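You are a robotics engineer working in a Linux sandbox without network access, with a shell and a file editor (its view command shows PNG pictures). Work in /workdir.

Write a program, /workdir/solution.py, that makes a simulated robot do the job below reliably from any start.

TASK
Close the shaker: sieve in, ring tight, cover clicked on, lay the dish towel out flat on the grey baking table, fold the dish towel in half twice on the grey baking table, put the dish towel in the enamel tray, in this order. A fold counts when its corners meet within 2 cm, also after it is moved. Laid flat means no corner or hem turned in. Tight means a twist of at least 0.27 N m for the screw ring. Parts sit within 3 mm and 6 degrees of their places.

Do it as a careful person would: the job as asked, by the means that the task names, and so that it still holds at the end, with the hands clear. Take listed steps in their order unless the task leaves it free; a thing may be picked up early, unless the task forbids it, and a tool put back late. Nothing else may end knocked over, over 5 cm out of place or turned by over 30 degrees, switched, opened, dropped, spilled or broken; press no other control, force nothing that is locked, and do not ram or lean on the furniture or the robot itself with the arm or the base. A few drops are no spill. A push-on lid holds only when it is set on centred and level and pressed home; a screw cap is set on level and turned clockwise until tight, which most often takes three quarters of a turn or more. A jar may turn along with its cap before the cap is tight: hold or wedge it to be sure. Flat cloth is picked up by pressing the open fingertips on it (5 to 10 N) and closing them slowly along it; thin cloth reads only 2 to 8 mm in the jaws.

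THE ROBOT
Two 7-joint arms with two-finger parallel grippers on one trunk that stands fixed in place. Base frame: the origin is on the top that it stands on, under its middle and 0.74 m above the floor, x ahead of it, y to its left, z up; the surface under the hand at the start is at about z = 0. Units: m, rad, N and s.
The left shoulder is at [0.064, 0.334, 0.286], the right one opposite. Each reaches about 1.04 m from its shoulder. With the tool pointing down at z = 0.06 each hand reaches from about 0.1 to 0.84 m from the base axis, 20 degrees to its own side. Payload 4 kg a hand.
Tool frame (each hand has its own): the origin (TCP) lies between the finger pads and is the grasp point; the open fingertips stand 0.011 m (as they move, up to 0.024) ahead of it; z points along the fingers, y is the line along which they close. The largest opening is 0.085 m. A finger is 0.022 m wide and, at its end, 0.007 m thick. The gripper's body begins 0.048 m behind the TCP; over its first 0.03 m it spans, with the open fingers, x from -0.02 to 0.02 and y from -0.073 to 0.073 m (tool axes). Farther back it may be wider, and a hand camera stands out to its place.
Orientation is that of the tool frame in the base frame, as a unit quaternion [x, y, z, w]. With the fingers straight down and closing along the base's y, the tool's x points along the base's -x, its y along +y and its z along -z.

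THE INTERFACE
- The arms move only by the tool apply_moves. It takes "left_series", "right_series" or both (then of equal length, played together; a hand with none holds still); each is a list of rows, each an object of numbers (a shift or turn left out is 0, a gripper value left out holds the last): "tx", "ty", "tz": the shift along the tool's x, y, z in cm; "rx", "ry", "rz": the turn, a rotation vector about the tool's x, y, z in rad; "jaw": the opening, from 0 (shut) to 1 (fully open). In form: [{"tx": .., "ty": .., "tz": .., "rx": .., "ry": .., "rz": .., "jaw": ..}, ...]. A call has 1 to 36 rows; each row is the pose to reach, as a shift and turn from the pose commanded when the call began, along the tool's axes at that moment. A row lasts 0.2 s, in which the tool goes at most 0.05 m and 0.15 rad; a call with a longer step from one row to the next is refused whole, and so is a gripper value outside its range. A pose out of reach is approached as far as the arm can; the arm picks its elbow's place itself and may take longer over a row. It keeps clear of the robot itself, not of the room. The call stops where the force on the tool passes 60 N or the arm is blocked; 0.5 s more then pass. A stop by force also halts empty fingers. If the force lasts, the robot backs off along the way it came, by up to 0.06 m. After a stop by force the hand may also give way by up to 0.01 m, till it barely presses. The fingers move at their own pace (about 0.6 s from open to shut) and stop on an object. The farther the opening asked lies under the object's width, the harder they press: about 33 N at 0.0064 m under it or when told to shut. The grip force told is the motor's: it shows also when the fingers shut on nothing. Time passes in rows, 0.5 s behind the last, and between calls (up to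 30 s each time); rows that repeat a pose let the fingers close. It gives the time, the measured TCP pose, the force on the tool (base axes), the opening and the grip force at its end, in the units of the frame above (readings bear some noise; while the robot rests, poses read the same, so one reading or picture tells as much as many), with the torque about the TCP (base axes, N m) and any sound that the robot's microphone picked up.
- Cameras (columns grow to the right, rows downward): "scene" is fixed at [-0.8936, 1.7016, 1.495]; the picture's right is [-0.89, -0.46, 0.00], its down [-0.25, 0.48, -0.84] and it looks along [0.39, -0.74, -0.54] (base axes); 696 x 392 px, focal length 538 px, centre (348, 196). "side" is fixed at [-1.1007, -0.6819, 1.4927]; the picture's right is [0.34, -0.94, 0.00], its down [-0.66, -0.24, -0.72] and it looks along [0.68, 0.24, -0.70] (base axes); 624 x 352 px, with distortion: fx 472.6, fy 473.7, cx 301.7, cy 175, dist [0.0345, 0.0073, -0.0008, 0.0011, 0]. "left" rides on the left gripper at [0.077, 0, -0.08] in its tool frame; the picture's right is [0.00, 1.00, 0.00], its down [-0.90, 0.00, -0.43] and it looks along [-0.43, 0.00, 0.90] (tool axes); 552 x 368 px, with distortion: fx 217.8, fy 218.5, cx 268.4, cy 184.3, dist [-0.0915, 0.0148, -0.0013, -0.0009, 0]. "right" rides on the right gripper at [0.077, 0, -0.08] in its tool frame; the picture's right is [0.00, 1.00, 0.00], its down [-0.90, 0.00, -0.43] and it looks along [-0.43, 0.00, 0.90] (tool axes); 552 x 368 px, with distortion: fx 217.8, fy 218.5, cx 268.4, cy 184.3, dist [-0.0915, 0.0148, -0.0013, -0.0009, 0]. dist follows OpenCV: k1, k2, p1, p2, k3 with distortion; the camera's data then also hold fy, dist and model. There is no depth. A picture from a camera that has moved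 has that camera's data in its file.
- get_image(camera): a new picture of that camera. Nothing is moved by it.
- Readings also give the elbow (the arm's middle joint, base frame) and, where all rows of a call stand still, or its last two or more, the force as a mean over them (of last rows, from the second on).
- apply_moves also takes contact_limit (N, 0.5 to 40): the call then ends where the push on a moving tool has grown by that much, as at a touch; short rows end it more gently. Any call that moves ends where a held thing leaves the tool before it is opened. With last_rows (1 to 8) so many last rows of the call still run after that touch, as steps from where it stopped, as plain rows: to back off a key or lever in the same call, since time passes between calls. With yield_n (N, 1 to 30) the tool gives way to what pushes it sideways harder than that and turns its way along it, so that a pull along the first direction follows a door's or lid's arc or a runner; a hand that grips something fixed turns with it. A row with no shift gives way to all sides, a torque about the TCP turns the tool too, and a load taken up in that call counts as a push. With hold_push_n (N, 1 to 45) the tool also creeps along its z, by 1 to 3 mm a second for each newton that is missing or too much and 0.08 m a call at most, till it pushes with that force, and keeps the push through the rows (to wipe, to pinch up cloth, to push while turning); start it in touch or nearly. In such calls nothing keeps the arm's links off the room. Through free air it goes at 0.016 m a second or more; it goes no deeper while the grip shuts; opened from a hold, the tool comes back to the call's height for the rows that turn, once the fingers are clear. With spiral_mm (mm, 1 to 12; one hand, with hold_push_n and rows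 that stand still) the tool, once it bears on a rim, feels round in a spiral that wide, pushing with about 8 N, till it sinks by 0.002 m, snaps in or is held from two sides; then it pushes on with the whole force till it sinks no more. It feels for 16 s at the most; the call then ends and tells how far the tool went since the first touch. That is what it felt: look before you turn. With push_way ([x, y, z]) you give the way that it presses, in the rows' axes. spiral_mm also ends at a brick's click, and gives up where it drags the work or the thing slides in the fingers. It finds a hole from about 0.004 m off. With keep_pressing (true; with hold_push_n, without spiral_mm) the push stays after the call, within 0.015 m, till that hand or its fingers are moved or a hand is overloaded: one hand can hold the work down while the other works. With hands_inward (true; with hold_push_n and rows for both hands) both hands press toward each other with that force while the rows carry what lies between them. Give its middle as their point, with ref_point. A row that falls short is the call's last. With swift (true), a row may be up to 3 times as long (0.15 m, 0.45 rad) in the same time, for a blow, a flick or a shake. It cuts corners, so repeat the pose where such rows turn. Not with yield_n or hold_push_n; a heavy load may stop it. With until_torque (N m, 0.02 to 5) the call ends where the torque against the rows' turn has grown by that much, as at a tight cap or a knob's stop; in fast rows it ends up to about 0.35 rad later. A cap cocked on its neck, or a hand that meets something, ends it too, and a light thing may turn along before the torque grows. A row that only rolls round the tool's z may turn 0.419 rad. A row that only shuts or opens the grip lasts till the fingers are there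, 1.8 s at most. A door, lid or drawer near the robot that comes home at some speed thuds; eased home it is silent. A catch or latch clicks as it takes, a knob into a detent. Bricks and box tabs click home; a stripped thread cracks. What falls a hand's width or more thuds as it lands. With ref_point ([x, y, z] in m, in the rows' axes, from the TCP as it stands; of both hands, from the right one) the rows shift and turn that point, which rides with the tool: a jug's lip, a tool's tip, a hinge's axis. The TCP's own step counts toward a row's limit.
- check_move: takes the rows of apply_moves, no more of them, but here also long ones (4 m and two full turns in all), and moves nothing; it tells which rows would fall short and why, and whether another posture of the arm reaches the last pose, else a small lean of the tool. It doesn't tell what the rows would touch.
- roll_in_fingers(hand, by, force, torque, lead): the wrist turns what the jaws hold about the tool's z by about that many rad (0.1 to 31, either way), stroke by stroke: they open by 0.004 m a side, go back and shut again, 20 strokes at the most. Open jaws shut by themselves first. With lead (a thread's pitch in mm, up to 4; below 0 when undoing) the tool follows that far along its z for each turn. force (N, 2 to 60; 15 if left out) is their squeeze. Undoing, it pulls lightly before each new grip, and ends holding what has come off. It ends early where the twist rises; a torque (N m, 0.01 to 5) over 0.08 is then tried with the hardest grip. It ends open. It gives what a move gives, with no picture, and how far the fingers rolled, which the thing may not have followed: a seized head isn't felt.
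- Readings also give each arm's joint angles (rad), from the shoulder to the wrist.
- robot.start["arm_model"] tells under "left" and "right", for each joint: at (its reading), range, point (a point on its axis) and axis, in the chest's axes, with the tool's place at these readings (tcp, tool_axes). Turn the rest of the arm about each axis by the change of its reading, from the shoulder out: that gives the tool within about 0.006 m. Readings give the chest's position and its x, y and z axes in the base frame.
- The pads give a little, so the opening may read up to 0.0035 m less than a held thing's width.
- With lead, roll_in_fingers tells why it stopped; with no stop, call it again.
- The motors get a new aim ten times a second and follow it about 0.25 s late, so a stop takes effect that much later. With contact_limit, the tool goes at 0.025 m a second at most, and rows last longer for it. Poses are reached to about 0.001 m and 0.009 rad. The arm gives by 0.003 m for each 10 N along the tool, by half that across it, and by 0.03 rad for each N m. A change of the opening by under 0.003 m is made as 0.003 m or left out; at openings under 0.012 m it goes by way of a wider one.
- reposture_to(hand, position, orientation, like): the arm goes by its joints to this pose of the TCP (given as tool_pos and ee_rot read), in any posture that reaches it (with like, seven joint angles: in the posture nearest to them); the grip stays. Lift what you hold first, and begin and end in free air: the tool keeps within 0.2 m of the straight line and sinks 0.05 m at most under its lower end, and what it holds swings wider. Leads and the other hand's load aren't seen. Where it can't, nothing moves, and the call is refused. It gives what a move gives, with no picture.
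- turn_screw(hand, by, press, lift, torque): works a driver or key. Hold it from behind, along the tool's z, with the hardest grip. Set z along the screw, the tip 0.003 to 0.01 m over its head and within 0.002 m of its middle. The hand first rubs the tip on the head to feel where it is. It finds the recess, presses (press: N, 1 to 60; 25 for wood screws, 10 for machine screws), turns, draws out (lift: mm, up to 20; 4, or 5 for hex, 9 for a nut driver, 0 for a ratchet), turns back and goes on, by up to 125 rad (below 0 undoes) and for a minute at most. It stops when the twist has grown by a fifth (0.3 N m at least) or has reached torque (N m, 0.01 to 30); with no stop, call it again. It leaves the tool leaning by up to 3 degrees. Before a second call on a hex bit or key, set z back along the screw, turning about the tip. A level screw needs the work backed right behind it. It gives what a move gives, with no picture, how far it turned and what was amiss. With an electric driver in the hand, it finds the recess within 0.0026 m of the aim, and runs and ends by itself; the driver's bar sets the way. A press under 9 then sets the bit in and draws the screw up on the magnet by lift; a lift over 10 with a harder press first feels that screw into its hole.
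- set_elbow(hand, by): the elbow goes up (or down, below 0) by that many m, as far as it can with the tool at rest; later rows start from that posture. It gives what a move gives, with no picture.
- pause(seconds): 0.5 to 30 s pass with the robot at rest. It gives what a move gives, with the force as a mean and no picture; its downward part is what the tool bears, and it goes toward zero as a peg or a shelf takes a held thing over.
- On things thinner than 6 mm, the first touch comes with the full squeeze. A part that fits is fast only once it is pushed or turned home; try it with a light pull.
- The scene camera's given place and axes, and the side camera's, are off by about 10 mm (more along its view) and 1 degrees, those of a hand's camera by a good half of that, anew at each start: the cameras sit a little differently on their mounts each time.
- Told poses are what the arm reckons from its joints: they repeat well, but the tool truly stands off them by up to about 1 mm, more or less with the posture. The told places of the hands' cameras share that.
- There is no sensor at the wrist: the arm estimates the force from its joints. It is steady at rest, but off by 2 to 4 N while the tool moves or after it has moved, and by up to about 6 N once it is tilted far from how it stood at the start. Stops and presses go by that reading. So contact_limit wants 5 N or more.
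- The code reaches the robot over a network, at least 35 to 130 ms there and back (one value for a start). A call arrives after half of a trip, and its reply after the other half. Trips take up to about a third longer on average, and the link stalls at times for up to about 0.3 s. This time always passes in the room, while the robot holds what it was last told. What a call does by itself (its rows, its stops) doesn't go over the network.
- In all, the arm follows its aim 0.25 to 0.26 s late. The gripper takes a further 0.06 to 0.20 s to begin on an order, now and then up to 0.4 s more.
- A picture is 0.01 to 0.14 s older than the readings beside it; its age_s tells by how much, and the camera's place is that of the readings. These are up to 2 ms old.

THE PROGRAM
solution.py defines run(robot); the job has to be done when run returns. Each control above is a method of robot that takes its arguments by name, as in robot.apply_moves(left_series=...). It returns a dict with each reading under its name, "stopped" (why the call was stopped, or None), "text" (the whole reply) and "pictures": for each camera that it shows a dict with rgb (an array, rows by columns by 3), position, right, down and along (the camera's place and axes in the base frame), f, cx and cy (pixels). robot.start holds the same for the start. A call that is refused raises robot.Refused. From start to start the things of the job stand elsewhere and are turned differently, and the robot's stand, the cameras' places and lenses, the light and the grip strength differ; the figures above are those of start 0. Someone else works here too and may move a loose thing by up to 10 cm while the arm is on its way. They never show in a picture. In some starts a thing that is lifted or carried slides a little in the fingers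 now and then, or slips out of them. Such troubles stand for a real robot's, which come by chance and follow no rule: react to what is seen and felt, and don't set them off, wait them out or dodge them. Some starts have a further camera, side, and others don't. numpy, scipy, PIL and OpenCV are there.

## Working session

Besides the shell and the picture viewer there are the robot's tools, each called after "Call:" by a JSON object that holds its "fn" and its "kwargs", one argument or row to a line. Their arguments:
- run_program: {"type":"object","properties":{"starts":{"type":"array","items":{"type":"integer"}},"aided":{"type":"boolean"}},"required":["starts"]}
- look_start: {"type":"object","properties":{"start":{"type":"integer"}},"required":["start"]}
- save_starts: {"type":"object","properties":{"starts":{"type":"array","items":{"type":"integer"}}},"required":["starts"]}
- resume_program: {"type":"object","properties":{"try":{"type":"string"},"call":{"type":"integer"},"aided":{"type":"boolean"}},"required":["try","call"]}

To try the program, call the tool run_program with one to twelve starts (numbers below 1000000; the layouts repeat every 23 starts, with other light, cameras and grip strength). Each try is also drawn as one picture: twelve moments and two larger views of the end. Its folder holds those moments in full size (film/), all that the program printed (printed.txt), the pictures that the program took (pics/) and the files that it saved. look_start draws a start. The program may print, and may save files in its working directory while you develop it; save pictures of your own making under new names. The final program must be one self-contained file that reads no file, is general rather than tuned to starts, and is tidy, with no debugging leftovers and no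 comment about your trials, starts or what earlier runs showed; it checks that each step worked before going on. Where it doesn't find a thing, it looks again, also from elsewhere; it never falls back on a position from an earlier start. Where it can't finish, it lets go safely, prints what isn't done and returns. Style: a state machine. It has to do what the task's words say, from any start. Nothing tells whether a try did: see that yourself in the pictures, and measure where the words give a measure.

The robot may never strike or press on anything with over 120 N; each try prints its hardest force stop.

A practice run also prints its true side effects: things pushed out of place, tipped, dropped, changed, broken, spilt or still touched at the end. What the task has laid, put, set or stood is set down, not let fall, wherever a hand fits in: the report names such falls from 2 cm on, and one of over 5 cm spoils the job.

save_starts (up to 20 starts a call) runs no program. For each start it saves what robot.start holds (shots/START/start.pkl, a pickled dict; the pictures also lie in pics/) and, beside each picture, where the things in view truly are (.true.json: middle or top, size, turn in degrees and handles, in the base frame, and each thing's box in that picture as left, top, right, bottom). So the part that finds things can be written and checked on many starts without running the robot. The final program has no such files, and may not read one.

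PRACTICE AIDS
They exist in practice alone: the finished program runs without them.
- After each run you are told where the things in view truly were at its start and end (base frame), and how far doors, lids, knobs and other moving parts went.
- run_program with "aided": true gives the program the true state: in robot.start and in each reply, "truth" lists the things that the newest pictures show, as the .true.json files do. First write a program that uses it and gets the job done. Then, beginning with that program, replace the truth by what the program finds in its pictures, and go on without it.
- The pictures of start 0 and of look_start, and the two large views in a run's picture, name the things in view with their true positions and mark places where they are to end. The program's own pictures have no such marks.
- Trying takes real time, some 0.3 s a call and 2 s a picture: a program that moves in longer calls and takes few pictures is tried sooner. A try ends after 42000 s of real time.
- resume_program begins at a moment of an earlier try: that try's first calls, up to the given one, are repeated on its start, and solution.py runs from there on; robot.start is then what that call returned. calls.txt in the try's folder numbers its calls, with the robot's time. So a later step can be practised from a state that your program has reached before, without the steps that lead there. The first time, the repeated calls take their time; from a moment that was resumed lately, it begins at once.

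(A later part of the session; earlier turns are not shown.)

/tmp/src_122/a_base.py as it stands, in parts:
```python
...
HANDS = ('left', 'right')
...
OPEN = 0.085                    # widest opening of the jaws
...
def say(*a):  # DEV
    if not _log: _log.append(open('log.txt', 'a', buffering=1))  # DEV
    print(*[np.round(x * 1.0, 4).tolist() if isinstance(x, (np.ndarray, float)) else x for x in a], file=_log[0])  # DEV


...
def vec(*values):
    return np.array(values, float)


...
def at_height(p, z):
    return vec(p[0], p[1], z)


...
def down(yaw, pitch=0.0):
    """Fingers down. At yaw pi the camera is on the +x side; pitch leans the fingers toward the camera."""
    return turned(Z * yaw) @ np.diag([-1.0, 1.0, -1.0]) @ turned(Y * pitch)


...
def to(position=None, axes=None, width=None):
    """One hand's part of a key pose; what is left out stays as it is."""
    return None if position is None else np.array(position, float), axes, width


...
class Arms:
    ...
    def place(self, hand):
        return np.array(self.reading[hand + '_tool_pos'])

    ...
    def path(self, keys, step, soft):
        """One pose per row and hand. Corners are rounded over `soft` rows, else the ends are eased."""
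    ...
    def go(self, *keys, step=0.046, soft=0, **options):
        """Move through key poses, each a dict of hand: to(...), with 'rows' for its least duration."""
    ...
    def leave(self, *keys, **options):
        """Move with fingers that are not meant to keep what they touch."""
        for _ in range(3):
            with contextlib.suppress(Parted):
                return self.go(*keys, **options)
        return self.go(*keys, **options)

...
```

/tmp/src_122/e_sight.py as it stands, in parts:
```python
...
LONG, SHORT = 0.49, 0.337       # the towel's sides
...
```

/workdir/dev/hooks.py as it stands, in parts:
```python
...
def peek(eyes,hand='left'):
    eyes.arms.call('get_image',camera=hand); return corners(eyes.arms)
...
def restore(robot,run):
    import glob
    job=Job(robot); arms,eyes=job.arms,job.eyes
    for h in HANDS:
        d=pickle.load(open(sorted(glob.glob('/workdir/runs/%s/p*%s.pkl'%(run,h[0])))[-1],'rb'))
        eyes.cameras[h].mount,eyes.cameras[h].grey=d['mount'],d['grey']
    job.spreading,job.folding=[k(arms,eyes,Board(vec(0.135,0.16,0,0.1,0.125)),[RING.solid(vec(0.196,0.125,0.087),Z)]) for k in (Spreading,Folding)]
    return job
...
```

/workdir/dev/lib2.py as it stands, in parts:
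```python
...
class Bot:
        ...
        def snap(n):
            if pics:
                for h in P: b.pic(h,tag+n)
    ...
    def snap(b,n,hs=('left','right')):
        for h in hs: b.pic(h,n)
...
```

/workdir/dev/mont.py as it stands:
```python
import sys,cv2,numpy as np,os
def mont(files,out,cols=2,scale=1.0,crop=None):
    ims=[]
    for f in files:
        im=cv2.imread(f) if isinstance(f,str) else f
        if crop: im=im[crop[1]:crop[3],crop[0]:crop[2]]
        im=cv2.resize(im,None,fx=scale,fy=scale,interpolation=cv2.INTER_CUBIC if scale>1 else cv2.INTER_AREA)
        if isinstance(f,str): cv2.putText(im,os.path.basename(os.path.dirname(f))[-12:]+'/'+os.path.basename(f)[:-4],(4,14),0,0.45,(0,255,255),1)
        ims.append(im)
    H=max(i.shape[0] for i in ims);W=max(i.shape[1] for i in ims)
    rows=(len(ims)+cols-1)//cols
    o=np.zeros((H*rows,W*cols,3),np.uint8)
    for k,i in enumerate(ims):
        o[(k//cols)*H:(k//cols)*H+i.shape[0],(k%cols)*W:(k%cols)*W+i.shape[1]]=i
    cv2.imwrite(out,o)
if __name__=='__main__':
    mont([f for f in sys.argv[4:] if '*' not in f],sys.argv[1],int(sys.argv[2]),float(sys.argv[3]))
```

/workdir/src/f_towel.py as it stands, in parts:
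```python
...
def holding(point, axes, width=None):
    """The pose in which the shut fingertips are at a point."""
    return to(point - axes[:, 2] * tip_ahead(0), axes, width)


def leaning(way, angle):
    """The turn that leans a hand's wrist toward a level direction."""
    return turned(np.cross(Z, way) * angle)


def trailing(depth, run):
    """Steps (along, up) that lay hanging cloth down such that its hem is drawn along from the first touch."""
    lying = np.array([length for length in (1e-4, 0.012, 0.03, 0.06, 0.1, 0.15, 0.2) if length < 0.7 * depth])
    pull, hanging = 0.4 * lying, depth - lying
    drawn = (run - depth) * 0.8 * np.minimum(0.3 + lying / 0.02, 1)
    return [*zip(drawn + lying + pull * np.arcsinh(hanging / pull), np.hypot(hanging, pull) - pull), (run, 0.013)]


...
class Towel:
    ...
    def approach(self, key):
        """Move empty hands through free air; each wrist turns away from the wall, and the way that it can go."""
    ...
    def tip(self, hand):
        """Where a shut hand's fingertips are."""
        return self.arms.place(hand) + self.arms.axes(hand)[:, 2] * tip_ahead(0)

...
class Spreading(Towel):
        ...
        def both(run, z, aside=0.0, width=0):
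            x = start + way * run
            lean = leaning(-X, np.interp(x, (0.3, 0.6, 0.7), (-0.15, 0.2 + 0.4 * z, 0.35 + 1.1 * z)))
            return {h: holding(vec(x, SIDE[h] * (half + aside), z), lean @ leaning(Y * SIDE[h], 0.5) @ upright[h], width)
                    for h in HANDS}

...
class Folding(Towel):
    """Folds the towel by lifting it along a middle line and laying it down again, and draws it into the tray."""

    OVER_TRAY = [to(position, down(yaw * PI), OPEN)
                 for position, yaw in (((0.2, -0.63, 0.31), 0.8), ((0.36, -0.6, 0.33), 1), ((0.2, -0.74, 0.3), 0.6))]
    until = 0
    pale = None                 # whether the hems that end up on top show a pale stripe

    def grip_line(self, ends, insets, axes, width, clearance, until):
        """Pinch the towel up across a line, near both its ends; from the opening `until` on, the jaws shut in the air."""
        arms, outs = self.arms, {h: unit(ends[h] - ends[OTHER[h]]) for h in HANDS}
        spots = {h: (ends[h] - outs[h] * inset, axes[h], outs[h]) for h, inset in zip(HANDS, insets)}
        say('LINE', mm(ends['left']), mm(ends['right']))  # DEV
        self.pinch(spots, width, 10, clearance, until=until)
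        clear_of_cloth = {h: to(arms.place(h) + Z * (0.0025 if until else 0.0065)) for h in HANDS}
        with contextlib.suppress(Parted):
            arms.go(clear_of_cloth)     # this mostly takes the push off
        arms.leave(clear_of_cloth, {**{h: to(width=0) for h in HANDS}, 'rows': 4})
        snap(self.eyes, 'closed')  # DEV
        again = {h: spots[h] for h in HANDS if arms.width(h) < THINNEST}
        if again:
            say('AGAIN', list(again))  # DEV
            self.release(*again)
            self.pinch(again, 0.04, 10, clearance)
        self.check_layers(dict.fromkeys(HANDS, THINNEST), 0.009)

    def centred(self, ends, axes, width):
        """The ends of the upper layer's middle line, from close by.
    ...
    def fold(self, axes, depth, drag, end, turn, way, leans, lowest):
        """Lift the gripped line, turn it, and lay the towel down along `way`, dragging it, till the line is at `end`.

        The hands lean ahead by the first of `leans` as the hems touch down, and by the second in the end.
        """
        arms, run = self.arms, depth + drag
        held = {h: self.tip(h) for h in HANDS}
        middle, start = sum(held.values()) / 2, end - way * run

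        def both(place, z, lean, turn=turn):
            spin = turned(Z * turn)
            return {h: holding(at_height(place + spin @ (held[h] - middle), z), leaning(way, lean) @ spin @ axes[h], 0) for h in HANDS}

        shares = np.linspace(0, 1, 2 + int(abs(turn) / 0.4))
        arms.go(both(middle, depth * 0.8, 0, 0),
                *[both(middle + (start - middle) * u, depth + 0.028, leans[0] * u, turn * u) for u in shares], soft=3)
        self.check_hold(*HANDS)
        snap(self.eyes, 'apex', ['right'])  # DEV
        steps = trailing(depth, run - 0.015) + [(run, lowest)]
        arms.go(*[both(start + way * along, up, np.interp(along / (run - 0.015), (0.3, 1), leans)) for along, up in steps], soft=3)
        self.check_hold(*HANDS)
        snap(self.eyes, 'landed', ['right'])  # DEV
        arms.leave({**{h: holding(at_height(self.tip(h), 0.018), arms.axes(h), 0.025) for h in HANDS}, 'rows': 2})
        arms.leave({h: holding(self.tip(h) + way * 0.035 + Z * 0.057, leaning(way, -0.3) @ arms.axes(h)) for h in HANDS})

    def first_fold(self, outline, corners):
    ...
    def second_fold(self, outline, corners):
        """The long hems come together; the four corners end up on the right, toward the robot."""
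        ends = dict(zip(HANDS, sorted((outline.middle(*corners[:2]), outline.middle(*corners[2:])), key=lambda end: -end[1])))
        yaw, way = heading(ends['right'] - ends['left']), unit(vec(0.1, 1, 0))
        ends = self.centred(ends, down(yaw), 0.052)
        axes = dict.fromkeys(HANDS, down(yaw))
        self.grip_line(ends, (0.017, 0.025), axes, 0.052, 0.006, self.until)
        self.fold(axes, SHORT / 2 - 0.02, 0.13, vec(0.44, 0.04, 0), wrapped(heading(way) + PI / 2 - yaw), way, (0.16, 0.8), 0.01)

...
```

```bash
cd /workdir; for d in runs/09[0-9]_* runs/10[2-9]_* runs/110_*; do echo -n "$(basename $d): "; sed -n '/STATE second fold/,$p' $d/log.txt 2>/dev/null | grep -A2 "^LINE" | grep apply | head -1 | grep -o "w0\.[0-9]*" | tr '\n' ' '; echo -n "; "; done; echo
python3 - <<'E'
p='/workdir/src/f_towel.py'; s=open(p).read()
s=s.replace("ends = self.centred(ends, down(yaw), 0.052)","ends = self.centred(ends, down(yaw), self.wide)")
s=s.replace("axes, 0.052, 0.006, self.until)","axes, self.wide, 0.006, self.until)")
s=s.replace("self.fold(axes, SHORT / 2 - 0.02, 0.13,","self.fold(axes, SHORT / 2 + 0.006 - self.wide / 2, 0.13,")
s=s.replace("    until = 0\n","    until, wide = 0.013, 0.083\n")
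open(p,'w').write(s)
E
cat > dev/t.py <<'E'
def run(robot):
    n=int(open('/workdir/dev/n').read()); open('/workdir/dev/n','w').write(str(n+1))
    job=restore(robot,'113_start205'); job.folding.pale=np.array([False,True])
    job.folding.until,job.folding.wide=((0.013,0.083),(0.013,0.068))[n]
    job.stop=('put away','inspect','untangle')
    job.run('inspect half')
E
echo 0 > dev/n; python3 dev/build.py dev/t.py
```

```text
090_start4: w0.0819 w0.0824 ; 091_start4: w0.0760 w0.0765 ; 092_start4: w0.0520 w0.0525 ; 093_start4: ; 094_start4: w0.0520 w0.0525 ; 095_start4: w0.0520 w0.0525 ; 096_start4: w0.0520 w0.0525 ; 097_start4: w0.0520 w0.0525 ; 098_start4: w0.0520 w0.0525 ; 099_start4: w0.0520 w0.0525 ; 102_start211: ; 103_start211: ; 104_start211: ; 105_start211: ; 106_start211: ; 107_start211: ; 108_start211: ; 109_start211: ; 110_start211: w0.0519 w0.0519 ; 
```

Call:
{"fn": "resume_program", "kwargs": {
  "try": "113_start205",
  "call": 185,
  "aided": true
}}

```text
start 205: the program ran to its end; ended at 361 s after 32 calls; force stops 0; side effects: none; picture: runs/125_start205/film.png
truly, at the start (base frame, m): sieve top middle [0.265, 0.21, 0.018], turned 12.0 degrees; screw ring middle [0.094, 0.227, 0.02], turned -133.0 degrees; dust cover middle [0.1, 0.054, 0.016], turned -85.0 degrees; dish towel middle [0.18, -0.188, 0.027], its own corners [[0.28, -0.267, 0.001], [0.147, -0.192, 0.001], [0.008, -0.181, 0.008], [0.27, -0.231, 0.032]], 16% lying open; grey baking table top [0.33, -0.23, 0.0], turned 90.0 degrees; towel tray top [0.182, -0.64, 0.004], turned -63.0 degrees; enamel tray middle [0.182, -0.64, 0.014], turned -63.0 degrees
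truly, at the end (base frame, m): sieve top middle [0.265, 0.21, 0.018], turned 12.0 degrees; screw ring middle [0.094, 0.227, 0.02], turned -133.0 degrees; dust cover middle [0.1, 0.054, 0.016], turned -85.0 degrees; dish towel middle [0.432, -0.018, 0.005], its own corners [[0.306, -0.074, 0.001], [0.313, -0.094, 0.003], [0.307, -0.089, 0.008], [0.308, -0.085, 0.009]], 26% lying open; grey baking table top [0.33, -0.23, 0.0], turned 90.0 degrees; towel tray top [0.182, -0.64, 0.004], turned -63.0 degrees; shaker can middle [0.195, 0.125, 0.055], turned -90.0 degrees; small drying board middle [0.135, 0.16, 0.006], turned -90.0 degrees
truly, parts that move: pink mailer left back ear turns from 90 (shut) to 0 (open) degrees: 0 at the start, 0 to 0 on the way, 0 at the end; pink mailer left lid wing turns from 90 (shut) to 0 (open) degrees: 0 at the start, 0 to 0 on the way, 0 at the end; pink mailer back wall turns from 90 (shut) to 0 (open) degrees: -0 at the start, -0 to -0 on the way, -0 at the end; pink mailer left outer wall turns from 90 (shut) to 0 (open) degrees: 0 at the start, 0 to 0 on the way, 0 at the end; pink mailer lid turns from 90 (shut) to 0 (open) degrees: -0 at the start, -0 to -0 on the way, -0 at the end; pink mailer left inner wall turns from 90 (shut) to 0 (open) degrees: 0 at the start, 0 to 0 on the way, 0 at the end; pink mailer tuck flap turns from 90 (shut) to 0 (open) degrees: -0 at the start, -0 to -0 on the way, -0 at the end; pink mailer left front ear turns from 90 (shut) to 0 (open) degrees: -0 at the start, -0 to -0 on the way, -0 at the end
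```

```bash
cd /workdir; python3 dev/gather.py runs/125_*;  grep "GAPS\|STATE\|RECT\|STAGGER\|TRAY\|INSIDE\|FAIL\|apply" runs/125_start205/log.txt | cut -c1-170 | tail -32
```

```text
125_start205 3210 short y 2 10 lower-upper x 2 1
   shut    in [33, 33, 36, 38] dy [4, 1, -8, -3] F[-0.9, 1.8, 10.1] w0.0129
   closed  in [32, 31, 37, 40] dy [4, 2, -10, -4] F[-1.2, 2.8, 1.6] w0.0050
   apex    z  [-9, -4, 0, -8] F[1.3, 2.0, 0.6] w0.0043
   landed  y  [-9, -4, 0, -19] x [-3, -2, -9, 0] F[1.1, 0.1, 1.6] w0.0050
1 apply t=304.9(3) l [0.4902, 0.1796, 0.2803] F[-0.8, -0.2, 2.2] w0.0851 g0 r [0.4897, -0.1792, 0.2809] F[-0.4, 1.3, -1.3] w0.0851 g0
GAPS survey (285 -96 16) (286 -86 16) (623 -100 3) (621 -102 3) 01:10 32:2 03:336 12:337 02:338 13:335 0.52
RECT [[278, -96], [624, -101], [625, 142], [282, 141]] sides [346, 243, 343, 237] bulge 7 skew 2 blunt [10, 2, 3, 0]
STATE second fold call 3 t 304.9
4 apply t=308.6(2) r [0.4706, -0.1333, 0.2805] F[0.0, -0.6, 1.6] w0.0851 g0
5 apply t=312.0(3) l [0.4537, 0.1242, 0.0898] F[1.1, 0.2, -1.0] w0.0851 g0 r [0.4505, -0.0868, 0.0896] F[-1.7, 1.1, -0.2] w0.0851 g0
8 apply t=312.9(0) l [0.4537, 0.1253, 0.0778] F[-1.0, -0.5, -0.7] w0.0851 g0 r [0.4562, -0.0791, 0.0777] F[-1.3, 0.0, -0.2] w0.0851 g0
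9 apply t=313.8(1) l [0.4548, 0.1238, 0.0167] F[-0.5, -1.6, 0.4] w0.0851 g0 r [0.4561, -0.0784, 0.0175] F[-0.6, 0.3, 1.4] w0.0851 g0
10 apply t=318.0(29) l [0.4557, 0.1247, 0.0261] F[-1.0, -1.7, 9.1] w0.0119 g2 r [0.4559, -0.0774, 0.0269] F[-0.9, 1.8, 10.1] w0.0129 g2
GAPS shut (323 -99 14) (322 -94 13) (590 -99 1) (588 -98 3) 01:5 32:3 03:265 12:268 02:267 13:266 0.41
13 apply t=318.9(4) l [0.4552, 0.1246, 0.0263] F[-0.1, -2.5, 5.4] w0.0119 g1 r [0.4558, -0.0776, 0.027] F[-0.3, 2.2, 6.4] w0.0129 g1
14 apply t=325.6(48) l [0.4546, 0.125, 0.0272] F[-1.0, -3.8, 3.0] w0.0036 g9 r [0.4556, -0.0788, 0.0274] F[-1.2, 2.8, 1.6] w0.0050 g7
GAPS closed (325 -100 12) (323 -96 11) (592 -98 1) (589 -98 3) 01:4 32:3 03:264 12:269 02:267 13:266 0.4
17 apply t=330.9(34) l [0.5163, -0.2267, 0.1823] F[-1.4, -1.6, 2.1] w0.0036 g9 r [0.3129, -0.2097, 0.1848] F[1.3, 2.0, 0.6] w0.0043 g6
GAPS apex (295 -213 28) (301 -210 20) (291 -228 24) (292 -234 29) 01:10 32:7 03:21 12:20 02:16 13:27 0.06
19 apply t=334.0(21) l [0.5432, 0.0493, 0.027] F[-1.2, -3.2, 1.9] w0.0036 g9 r [0.341, 0.0659, 0.0269] F[1.1, 0.1, 1.6] w0.0050 g7
GAPS landed (306 -74 1) (313 -94 3) (307 -89 9) (308 -84 9) 01:21 32:5 03:12 12:9 02:17 13:12 0.25
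21 apply t=335.0(5) l [0.5426, 0.049, 0.0352] F[0.8, -2.9, 3.0] w0.0257 g0 r [0.341, 0.0662, 0.0354] F[1.3, 0.5, -1.9] w0.0248 g0
22 apply t=336.6(5) l [0.5455, 0.0788, 0.0967] F[-1.6, -0.5, 2.1] w0.0257 g0 r [0.3443, 0.0956, 0.0975] F[0.6, 0.4, -0.3] w0.0248 g0
STATE find tray call 22 t 336.6
23 apply t=341.0(3) l [0.4899, 0.1793, 0.2792] F[0.3, -2.7, 3.8] w0.0851 g0 r [0.1983, -0.6303, 0.3104] F[-1.0, 2.3, 0.0] w0.0848 g0
TRAY [0.179, -0.641, 0.0] 28 0.7226
STATE inspect quarter call 24 t 341.0
25 apply t=345.2(3) l [0.4901, 0.1804, 0.2798] F[0.7, -1.4, 3.3] w0.0851 g0 r [0.491, -0.1802, 0.2786] F[1.0, -0.3, 0.0] w0.0848 g0
GAPS survey (306 -74 1) (313 -94 3) (307 -89 8) (308 -85 9) 01:21 32:4 03:13 12:9 02:16 13:11 0.26
RECT [[307, -96], [551, -108], [561, 44], [321, 80]] sides [245, 153, 242, 177] bulge 8 skew -6 blunt [6, 3, 7, 6]
28 apply t=349.4(3) l [0.4275, 0.0669, 0.2799] F[-1.6, 0.6, 3.7] w0.0851 g0
29 apply t=353.4(3) l [0.3641, -0.0463, 0.0639] F[-0.9, -0.7, 2.0] w0.0851 g0
31 apply t=357.4(2) l [0.4269, 0.0664, 0.2807] F[-0.1, -0.2, 2.0] w0.0851 g0
32 apply t=361.4(2) l [0.4893, 0.1806, 0.2795] F[-1.6, -2.0, 2.5] w0.0851 g0
STAGGER left 13 [[309, -85], [310, -88], [317, -94]] [307, -96, 0] [[0.083, 0.997, 0.0], [0.999, -0.05, 0.0]]
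STATE put away call 32 t 361.4
```

```bash
cd /workdir; python3 - <<'E'
p='/workdir/src/f_towel.py'; s=open(p).read()
s=s.replace("vec(0.44, 0.04, 0), wrapped","self.end, wrapped")
s=s.replace("    until, wide = 0.013, 0.083\n","    until, wide, end = 0.013, 0.052, vec(0.44, 0.04, 0)\n")
open(p,'w').write(s)
E
cat > dev/t.py <<'E'
def profile(job,tag):
    f,arms=job.folding,job.arms; c=peek(job.eyes,'right'); o=c.mean(0)
    f.approach({'left':f.ASIDE['left']})
    for k,(dy,pitch) in enumerate(((0.15,-0.8),(0.08,-0.8),(0.01,-0.8))):
        axes=down(0.45,pitch)
        key={'right':holding(vec(o[0]+0.05,o[1]+dy+0.025,0.03),axes,OPEN)}
        try:
            if k==0:
                f.approach({'right':to((o[0]+0.1,o[1]+0.05,0.2),down(0.8),OPEN)})
                arms.go({'right':to(key['right'][0]+Z*0.06,axes)})
            arms.go(key); snap(job.eyes,tag+str(k),['right'])
        except Failed as e: say('FAILED',e)
def run(robot):
    job=restore(robot,'113_start205'); job.folding.pale=np.array([False,True])
    job.folding.end=vec(0.5,-0.06,0)
    job.stop=('find tray','inspect','untangle')
    job.run('inspect half'); profile(job,'prof')
E
python3 dev/build.py dev/t.py
```

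```text
(no output)
```

Call:
{"fn": "resume_program", "kwargs": {
  "try": "113_start205",
  "call": 185,
  "aided": true
}}

```text
start 205: the program ran to its end; ended at 350 s after 35 calls; force stops 0; side effects: none; picture: runs/126_start205/film.png
truly, at the start (base frame, m): sieve top middle [0.265, 0.21, 0.018], turned 12.0 degrees; screw ring middle [0.094, 0.227, 0.02], turned -133.0 degrees; dust cover middle [0.1, 0.054, 0.016], turned -85.0 degrees; dish towel middle [0.18, -0.188, 0.027], its own corners [[0.28, -0.267, 0.001], [0.147, -0.192, 0.001], [0.008, -0.181, 0.008], [0.27, -0.231, 0.032]], 16% lying open; grey baking table top [0.33, -0.23, 0.0], turned 90.0 degrees; towel tray top [0.182, -0.64, 0.004], turned -63.0 degrees; enamel tray middle [0.182, -0.64, 0.014], turned -63.0 degrees
truly, at the end (base frame, m): sieve top middle [0.265, 0.21, 0.018], turned 12.0 degrees; screw ring middle [0.094, 0.227, 0.02], turned -133.0 degrees; dust cover middle [0.1, 0.054, 0.016], turned -85.0 degrees; dish towel middle [0.46, -0.238, 0.012], its own corners [[0.346, -0.262, 0.002], [0.37, -0.252, 0.001], [0.358, -0.3, 0.001], [0.369, -0.312, 0.001]], 19% lying open; grey baking table top [0.33, -0.23, 0.0], turned 90.0 degrees; towel tray top [0.182, -0.64, 0.004], turned -63.0 degrees; shaker can middle [0.195, 0.125, 0.055], turned -90.0 degrees; small drying board middle [0.135, 0.16, 0.006], turned -90.0 degrees
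truly, parts that move: pink mailer left back ear turns from 90 (shut) to 0 (open) degrees: 0 at the start, 0 to 0 on the way, 0 at the end; pink mailer left lid wing turns from 90 (shut) to 0 (open) degrees: 0 at the start, 0 to 0 on the way, 0 at the end; pink mailer back wall turns from 90 (shut) to 0 (open) degrees: -0 at the start, -0 to -0 on the way, -0 at the end; pink mailer left outer wall turns from 90 (shut) to 0 (open) degrees: 0 at the start, 0 to 0 on the way, 0 at the end; pink mailer lid turns from 90 (shut) to 0 (open) degrees: -0 at the start, -0 to -0 on the way, -0 at the end; pink mailer left inner wall turns from 90 (shut) to 0 (open) degrees: 0 at the start, 0 to 0 on the way, 0 at the end; pink mailer tuck flap turns from 90 (shut) to 0 (open) degrees: -0 at the start, -0 to -0 on the way, -0 at the end; pink mailer front wall turns from 90 (shut) to 0 (open) degrees: 0 at the start, 0 to 0 on the way, 0 at the end
second fold, at 329 s: a pose was out of reach
inspect half, at 340 s: the corners do not meet
```

```bash
cd /workdir; python3 dev/gather.py runs/126_*;  grep "GAPS\|STATE\|FAIL\|apply\||" runs/126_start205/log.txt | cut -c1-170 | tail -24; python3 dev/mont.py /tmp/m.png 2 1.4 runs/126_start205/*prof*.png runs/126_start205/*landed.png
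```

```text
126_start205 3210 short y 2 10 lower-upper x 2 1
   shut    in [16, 15, 21, 23] dy [1, -2, -10, -4] F[0.6, 2.4, 10.1] w0.0129
   closed  in [15, 14, 20, 23] dy [2, 0, -10, -4] F[-1.6, 0.8, 2.1] w0.0040
18 apply t=329.8(4) l [0.5608, -0.1928, 0.1973] F[-0.1, -2.2, 0.8] w0.0026 g4 r [0.3742, -0.2741, 0.1999] F[-0.1, 2.2, -0.3] w0.0036 g38
19 apply t=331.3(8) l [0.5633, -0.1936, 0.0899] F[-1.3, -1.6, 0.9] w0.0026 g4 r [0.3758, -0.2735, 0.0899] F[0.3, 0.4, 1.0] w0.0036 g39
20 apply t=332.3(6) l [0.563, -0.1929, 0.0413] F[-1.3, -1.8, 4.1] w0.0026 g3 r [0.3768, -0.2741, 0.0412] F[0.7, -0.4, 3.4] w0.0036 g38
21 apply t=333.6(7) l [0.5629, -0.1927, 0.0401] F[-1.1, -1.0, 3.4] w0.0399 g0 r [0.3765, -0.274, 0.0398] F[-0.4, 0.0, 1.6] w0.0396 g0
22 apply t=334.6(4) l [0.5632, -0.1935, 0.0999] F[0.7, 0.3, 2.8] w0.0399 g0 r [0.3767, -0.2738, 0.1011] F[-0.3, 1.3, -2.0] w0.0396 g0
STATE inspect half call 22 t 334.6
23 apply t=338.6(3) l [0.4892, 0.1811, 0.2806] F[-0.6, -1.6, 1.6] w0.0848 g0 r [0.4901, -0.1797, 0.2784] F[-1.5, -0.1, 0.3] w0.0851 g0
GAPS survey (346 -262 2) (370 -252 1) (358 -300 1) (369 -312 1) 01:26 32:16 03:55 12:49 02:39 13:60 0.19
26 apply t=339.6(0) l [0.4903, 0.1796, 0.2792] F[0.3, -2.0, 3.1] w0.0848 g0 r [0.4899, -0.18, 0.2811] F[-1.1, 1.3, -2.5] w0.0851 g0
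GAPS survey (346 -262 2) (370 -252 1) (358 -300 1) (369 -312 1) 01:26 32:16 03:55 12:49 02:39 13:60 0.19
FAILED inspect half the corners do not meet
29 apply t=341.4(1) l [0.4903, 0.1796, 0.2794] F[0.8, -2.1, 3.9] w0.0396 g0 r [0.4898, -0.1803, 0.2803] F[-1.2, -0.4, -1.5] w0.0403 g0
STATE inspect call 29 t 341.4
31 apply t=343.7(1) l [0.4698, 0.4504, 0.251] F[-1.4, -1.9, 2.5] w0.0848 g0
32 apply t=345.9(1) r [0.4611, -0.2312, 0.1998] F[-0.4, 2.9, 1.4] w0.0851 g0
33 apply t=348.5(2) r [0.41, -0.1409, 0.128] F[1.1, 1.1, 0.2] w0.0851 g0
    | right hand out of reach, approached as far as the arm can: row 7 (row 7: joint 4 at its end (1 is at the shoulder); short by 0.015 m and 0.07 rad)
FAILED a pose was out of reach
34 apply t=349.2(0) r [0.4101, -0.1417, 0.1278] F[-0.1, 2.2, 0.6] w0.0851 g0
    | right hand out of reach, approached as far as the arm can: row 1 (row 1: joint 4 at its end (1 is at the shoulder); short by 0.008 m and 0.017 rad)
FAILED a pose was out of reach
35 apply t=350.0(0) r [0.4098, -0.1427, 0.1275] F[-0.3, 2.1, 1.4] w0.0851 g0
    | right hand out of reach, approached as far as the arm can: row 1 (row 1: joint 4 at its end (1 is at the shoulder); short by 0.009 m and 0.017 rad)
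FAILED a pose was out of reachTraceback (most recent call last):
  File "/workdir/dev/mont.py", line 17, in <module>
    mont([f for f in sys.argv[4:] if '*' not in f],sys.argv[1],int(sys.argv[2]),float(sys.argv[3]))
    ~~~~^^^^^^^^^^^^^^^^^^^^^^^^^^^^^^^^^^^^^^^^^^^^^^^^^^^^^^^^^^^^^^^^^^^^^^^^^^^^^^^^^^^^^^^^^^^
  File "/workdir/dev/mont.py", line 10, in mont
    H=max(i.shape[0] for i in ims);W=max(i.shape[1] for i in ims)
ValueError: max() iterable argument is empty
```

View /tmp/m.png

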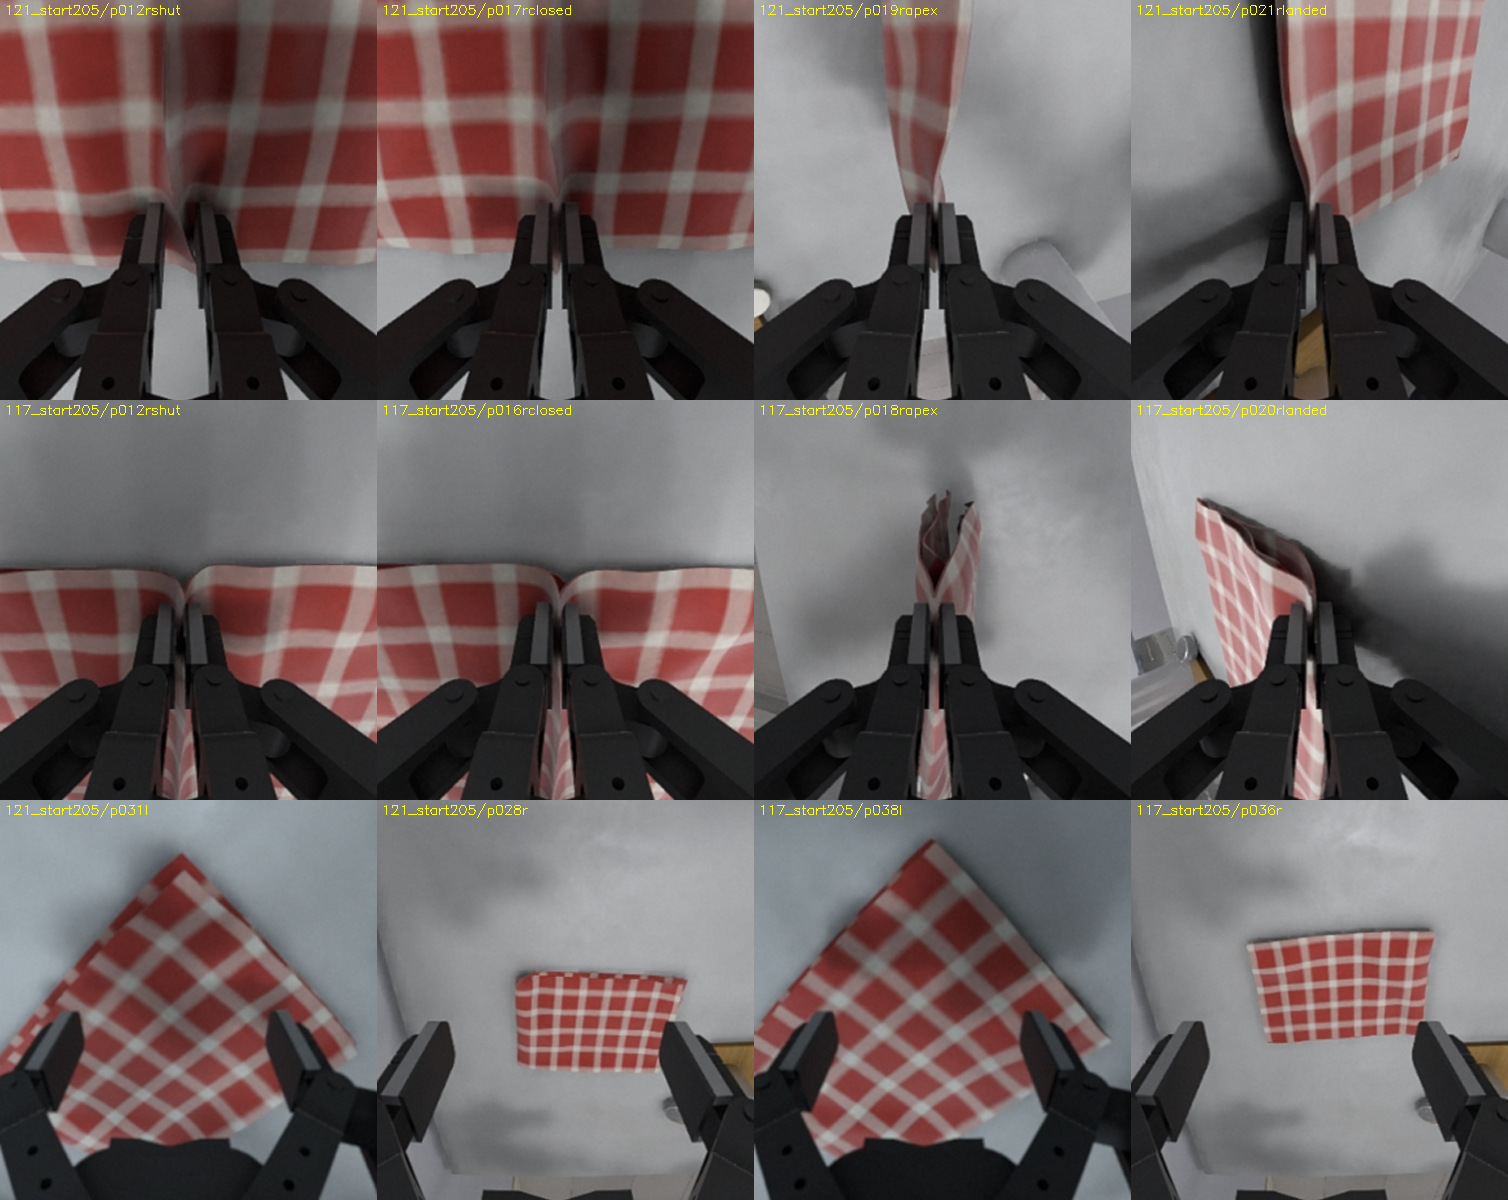

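```bash
cd /workdir; sed -n 16,28p runs/126_start205/log.txt | cut -c1-250; ls runs/113_start205/*{shut,closed,apex,landed}.png | tail -6; python3 - <<'E'
import sys,cv2,glob,numpy as np; sys.path.insert(0,'dev')
from mont import mont
ims=[]
for d in ('113_start205','117_start205','113_start202'):
    for tag in ('rclosed','rapex','rlanded'):
        f=sorted(glob.glob('runs/%s/*%s.png'%(d,tag)))[-1]; im=cv2.imread(f)[110:260,170:340].astype(np.float32)/255
        im=(im**0.55*255).astype(np.uint8); im=cv2.resize(im,None,fx=3,fy=3,interpolation=cv2.INTER_LANCZOS4); cv2.putText(im,f[5:],(4,14),0,0.45,(0,0,255),1); ims.append(im)
mont(ims,'/tmp/m.png',3,1)
E
```

```text
8 apply t=313.0(0) l [0.4542, 0.125, 0.0845] F[-0.7, -0.4, -0.1] w0.0525 g0 r [0.456, -0.0788, 0.0854] F[-1.0, 1.1, 2.0] w0.0525 g0
9 apply t=314.0(1) l [0.4536, 0.1251, 0.0254] F[0.4, -1.5, 0.5] w0.0525 g0 r [0.4554, -0.078, 0.0246] F[-0.7, 0.1, 1.0] w0.0525 g0
10 apply t=317.0(18) l [0.4549, 0.1233, 0.026] F[-3.5, -4.7, 9.9] w0.0125 g2 r [0.4561, -0.0778, 0.0272] F[0.6, 2.4, 10.1] w0.0129 g2
GAPS shut (308 -100 13) (307 -96 12) (608 -102 1) (605 -101 3) 01:4 32:3 03:297 12:301 02:300 13:298 0.46
13 apply t=317.9(5) l [0.455, 0.1235, 0.0261] F[-2.8, -5.1, 6.3] w0.0125 g1 r [0.4556, -0.0781, 0.0274] F[1.1, 2.1, 5.6] w0.0125 g0
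14 apply t=324.4(65) l [0.4545, 0.1252, 0.0266] F[-1.6, -3.4, 3.7] w0.0026 g4 r [0.4559, -0.0787, 0.0275] F[-1.6, 0.8, 2.1] w0.0040 g38
GAPS closed (308 -100 13) (306 -96 11) (609 -100 1) (606 -100 3) 01:4 32:3 03:298 12:303 02:301 13:300 0.46
17 apply t=329.0(28) l [0.5606, -0.193, 0.1969] F[0.0, -2.3, 0.8] w0.0026 g5 r [0.3742, -0.2743, 0.2002] F[-0.1, 2.2, -0.2] w0.0036 g38
    | left hand out of reach, approached as far as the arm can: row 17 (row 17: joint 4 at its end (1 is at the shoulder); short by 0.011 m and 0.035 rad)
FAILED second fold a pose was out of reach
18 apply t=329.8(4) l [0.5608, -0.1928, 0.1973] F[-0.1, -2.2, 0.8] w0.0026 g4 r [0.3742, -0.2741, 0.1999] F[-0.1, 2.2, -0.3] w0.0036 g38
19 apply t=331.3(8) l [0.5633, -0.1936, 0.0899] F[-1.3, -1.6, 0.9] w0.0026 g4 r [0.3758, -0.2735, 0.0899] F[0.3, 0.4, 1.0] w0.0036 g39
20 apply t=332.3(6) l [0.563, -0.1929, 0.0413] F[-1.3, -1.8, 4.1] w0.0026 g3 r [0.3768, -0.2741, 0.0412] F[0.7, -0.4, 3.4] w0.0036 g38
runs/113_start205/p197rshut.png
runs/113_start205/p201lclosed.png
runs/113_start205/p202rclosed.png
runs/113_start205/p204rapex.png
runs/113_start205/p206rlanded.png
runs/113_start205/p220rshut.png
```

View /tmp/m.png

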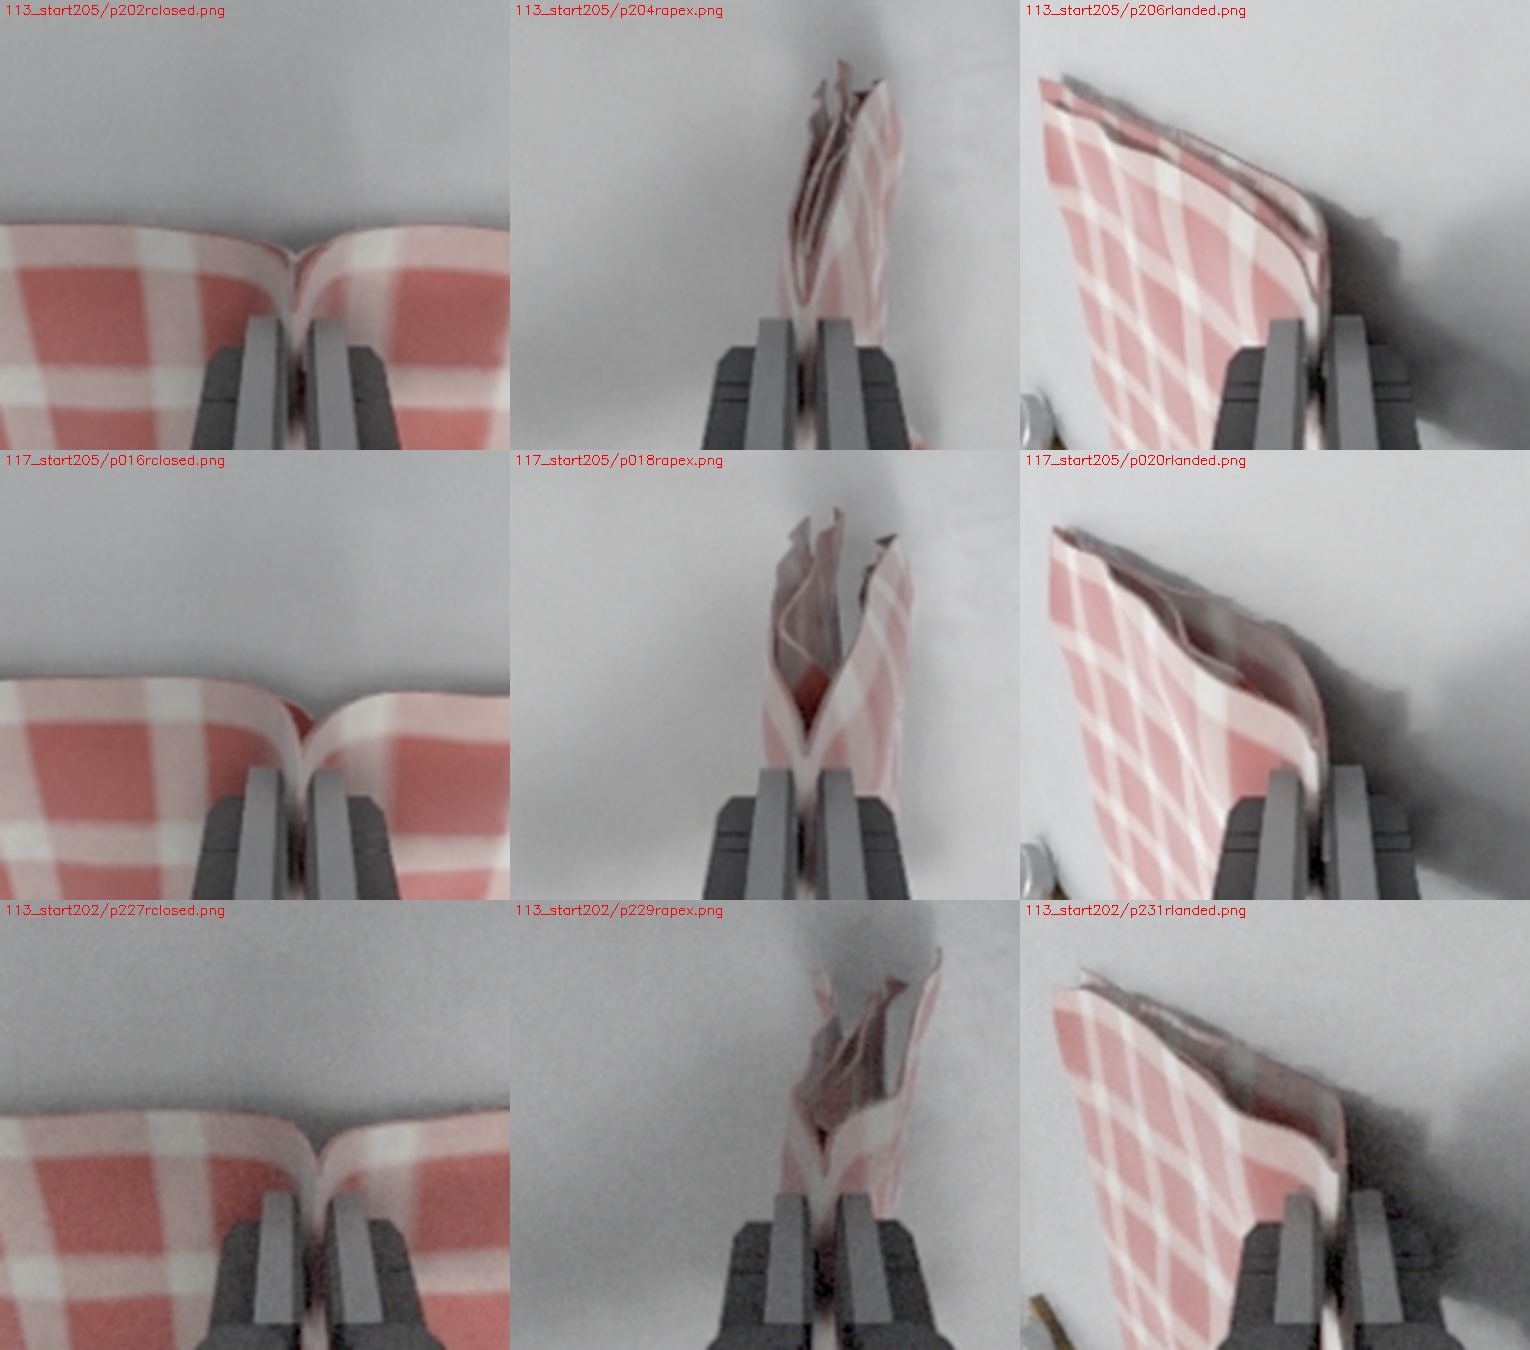

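```bash
cd /workdir; python3 - <<'E'
p='/workdir/src/f_towel.py'; s=open(p).read()
s=s.replace("""        steps = trailing(depth, run - 0.015) + [(run, lowest)]
        arms.go(*[both(start + way * along, up, np.interp(along / (run - 0.015), (0.3, 1), leans)) for along, up in steps], soft=3)
""","""        arms.go(*[both(start + way * along, max(up, lowest), np.interp(along / run, (0.3, 0.95), leans))
                  for along, up in trailing(depth, run - 0.015) + [(run, 0)]], soft=3)
""")
s=s.replace("""        arms.leave({**{h: holding(at_height(self.tip(h), 0.018), arms.axes(h), 0.025) for h in HANDS}, 'rows': 2})
        arms.leave({h: holding(self.tip(h) + way * 0.035 + Z * 0.057, leaning(way, -0.3) @ arms.axes(h)) for h in HANDS})
""","""        arms.leave({**{h: to(arms.place(h) + Z * 0.004, width=0.025) for h in HANDS}, 'rows': 2})
        arms.leave({h: to(arms.place(h) - arms.axes(h)[:, 2] * 0.04) for h in HANDS},
                   {h: holding(self.tip(h) + way * 0.05 + Z * 0.07, leaning(way, 0.3 - leans[1]) @ arms.axes(h)) for h in HANDS})
""")
s=s.replace("self.wide / 2, 0.13, self.end,","self.wide / 2, 0.09, self.end,")
s=s.replace("way, (0.16, 0.8), 0.01)","way, self.leans, self.lowest)")
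s=s.replace("    until, wide, end = 0.013, 0.052, vec(0.44, 0.04, 0)\n","    until, wide, end, leans, lowest = 0.013, 0.052, vec(0.44, -0.03, 0), (0.45, 1.25), 0.041\n")
s=s.replace("(0.0025 if until else 0.0065)","0.0055")
open(p,'w').write(s)
E
cat > dev/t.py <<'E'
def run(robot):
    job=restore(robot,'113_start205'); job.folding.pale=np.array([False,True])
    job.stop=('take out','inspect','untangle','second fold x')
    job.states['second fold']=job.states['second fold']._replace(on_failure='inspect')
    job.run('inspect half')
E
python3 dev/build.py dev/t.py; sed -n '/def fold(/,/def first_fold/p' src/f_towel.py; cat dev/dry3.py | head -40
```

```text
    def fold(self, axes, depth, drag, end, turn, way, leans, lowest):
        """Lift the gripped line, turn it, and lay the towel down along `way`, dragging it, till the line is at `end`.

        The hands lean ahead by the first of `leans` as the hems touch down, and by the second in the end.
        """
        arms, run = self.arms, depth + drag
        held = {h: self.tip(h) for h in HANDS}
        middle, start = sum(held.values()) / 2, end - way * run

        def both(place, z, lean, turn=turn):
            spin = turned(Z * turn)
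            return {h: holding(at_height(place + spin @ (held[h] - middle), z), leaning(way, lean) @ spin @ axes[h], 0) for h in HANDS}

        shares = np.linspace(0, 1, 2 + int(abs(turn) / 0.4))
        arms.go(both(middle, depth * 0.8, 0, 0),
                *[both(middle + (start - middle) * u, depth + 0.028, leans[0] * u, turn * u) for u in shares], soft=3)
        self.check_hold(*HANDS)
        snap(self.eyes, 'apex', ['right'])  # DEV
        arms.go(*[both(start + way * along, max(up, lowest), np.interp(along / run, (0.3, 0.95), leans))
                  for along, up in trailing(depth, run - 0.015) + [(run, 0)]], soft=3)
        self.check_hold(*HANDS)
        snap(self.eyes, 'landed', ['right'])  # DEV
        arms.leave({**{h: to(arms.place(h) + Z * 0.004, width=0.025) for h in HANDS}, 'rows': 2})
        arms.leave({h: to(arms.place(h) - arms.axes(h)[:, 2] * 0.04) for h in HANDS},
                   {h: holding(self.tip(h) + way * 0.05 + Z * 0.07, leaning(way, 0.3 - leans[1]) @ arms.axes(h)) for h in HANDS})

    def first_fold(self, outline, corners):
exec(open('/workdir/dev/dry2.py').read().split("for d,n in")[0])
job=new(); o=outline('113_start205',188); job.folding.survey=lambda h:o; job.inspect_half(); job.folding.centred=lambda e,a,w:e
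print(job.second_fold(),[job.folding.tip(h) for h in HANDS])
class T: centre=vec(0.18,-0.64,0); axes=turned(Z*0.49); HALF=Tray.HALF; beyond=Tray.beyond
job.folding.put_away(np.array([[296,-115,0],[540,-134,0],[553,40,0],[320,66,0]])/1000,T()); print(job.folding.tip('right'))
```

Call:
{"fn": "resume_program", "kwargs": {
  "try": "113_start205",
  "call": 185,
  "aided": true
}}

```text
start 205: the program ran to its end; ended at 337 s after 23 calls; force stops 0; side effects: dish towel is still touched; picture: runs/127_start205/film.png
truly, at the start (base frame, m): sieve top middle [0.265, 0.21, 0.018], turned 12.0 degrees; screw ring middle [0.094, 0.227, 0.02], turned -133.0 degrees; dust cover middle [0.1, 0.054, 0.016], turned -85.0 degrees; dish towel middle [0.18, -0.188, 0.027], its own corners [[0.28, -0.267, 0.001], [0.147, -0.192, 0.001], [0.008, -0.181, 0.008], [0.27, -0.231, 0.032]], 16% lying open; grey baking table top [0.33, -0.23, 0.0], turned 90.0 degrees; towel tray top [0.182, -0.64, 0.004], turned -63.0 degrees; enamel tray middle [0.182, -0.64, 0.014], turned -63.0 degrees
truly, at the end (base frame, m): sieve top middle [0.265, 0.21, 0.018], turned 12.0 degrees; screw ring middle [0.094, 0.227, 0.02], turned -133.0 degrees; dust cover middle [0.1, 0.054, 0.016], turned -85.0 degrees; dish towel middle [0.443, -0.083, 0.03], its own corners [[0.322, -0.119, 0.001], [0.324, -0.142, 0.002], [0.318, -0.149, 0.004], [0.323, -0.139, 0.005]], 21% lying open; grey baking table top [0.33, -0.23, 0.0], turned 90.0 degrees; towel tray top [0.182, -0.64, 0.004], turned -63.0 degrees; shaker can middle [0.195, 0.125, 0.055], turned -90.0 degrees; small drying board middle [0.135, 0.16, 0.006], turned -90.0 degrees; pink mailer left inner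 wall middle [0.315, 0.014, -0.356], turned to 0.0 degrees (shut 90.0, open 0.0)
truly, parts that move: pink mailer left back ear turns from 90 (shut) to 0 (open) degrees: 0 at the start, 0 to 0 on the way, 0 at the end; pink mailer left lid wing turns from 90 (shut) to 0 (open) degrees: 0 at the start, 0 to 0 on the way, 0 at the end; pink mailer back wall turns from 90 (shut) to 0 (open) degrees: -0 at the start, -0 to -0 on the way, -0 at the end; pink mailer left outer wall turns from 90 (shut) to 0 (open) degrees: 0 at the start, 0 to 0 on the way, 0 at the end; pink mailer lid turns from 90 (shut) to 0 (open) degrees: -0 at the start, -0 to -0 on the way, -0 at the end; pink mailer left inner wall turns from 90 (shut) to 0 (open) degrees: 0 at the start, 0 to 0 on the way, 0 at the end; pink mailer tuck flap turns from 90 (shut) to 0 (open) degrees: -0 at the start, -0 to -0 on the way, -0 at the end; pink mailer left front ear turns from 90 (shut) to 0 (open) degrees: -0 at the start, -0 to -0 on the way, -0 at the end
second fold, at 333 s: a pose was out of reach
letting go: a pose was out of reach
letting go: a pose was out of reach
letting go: a pose was out of reach
```

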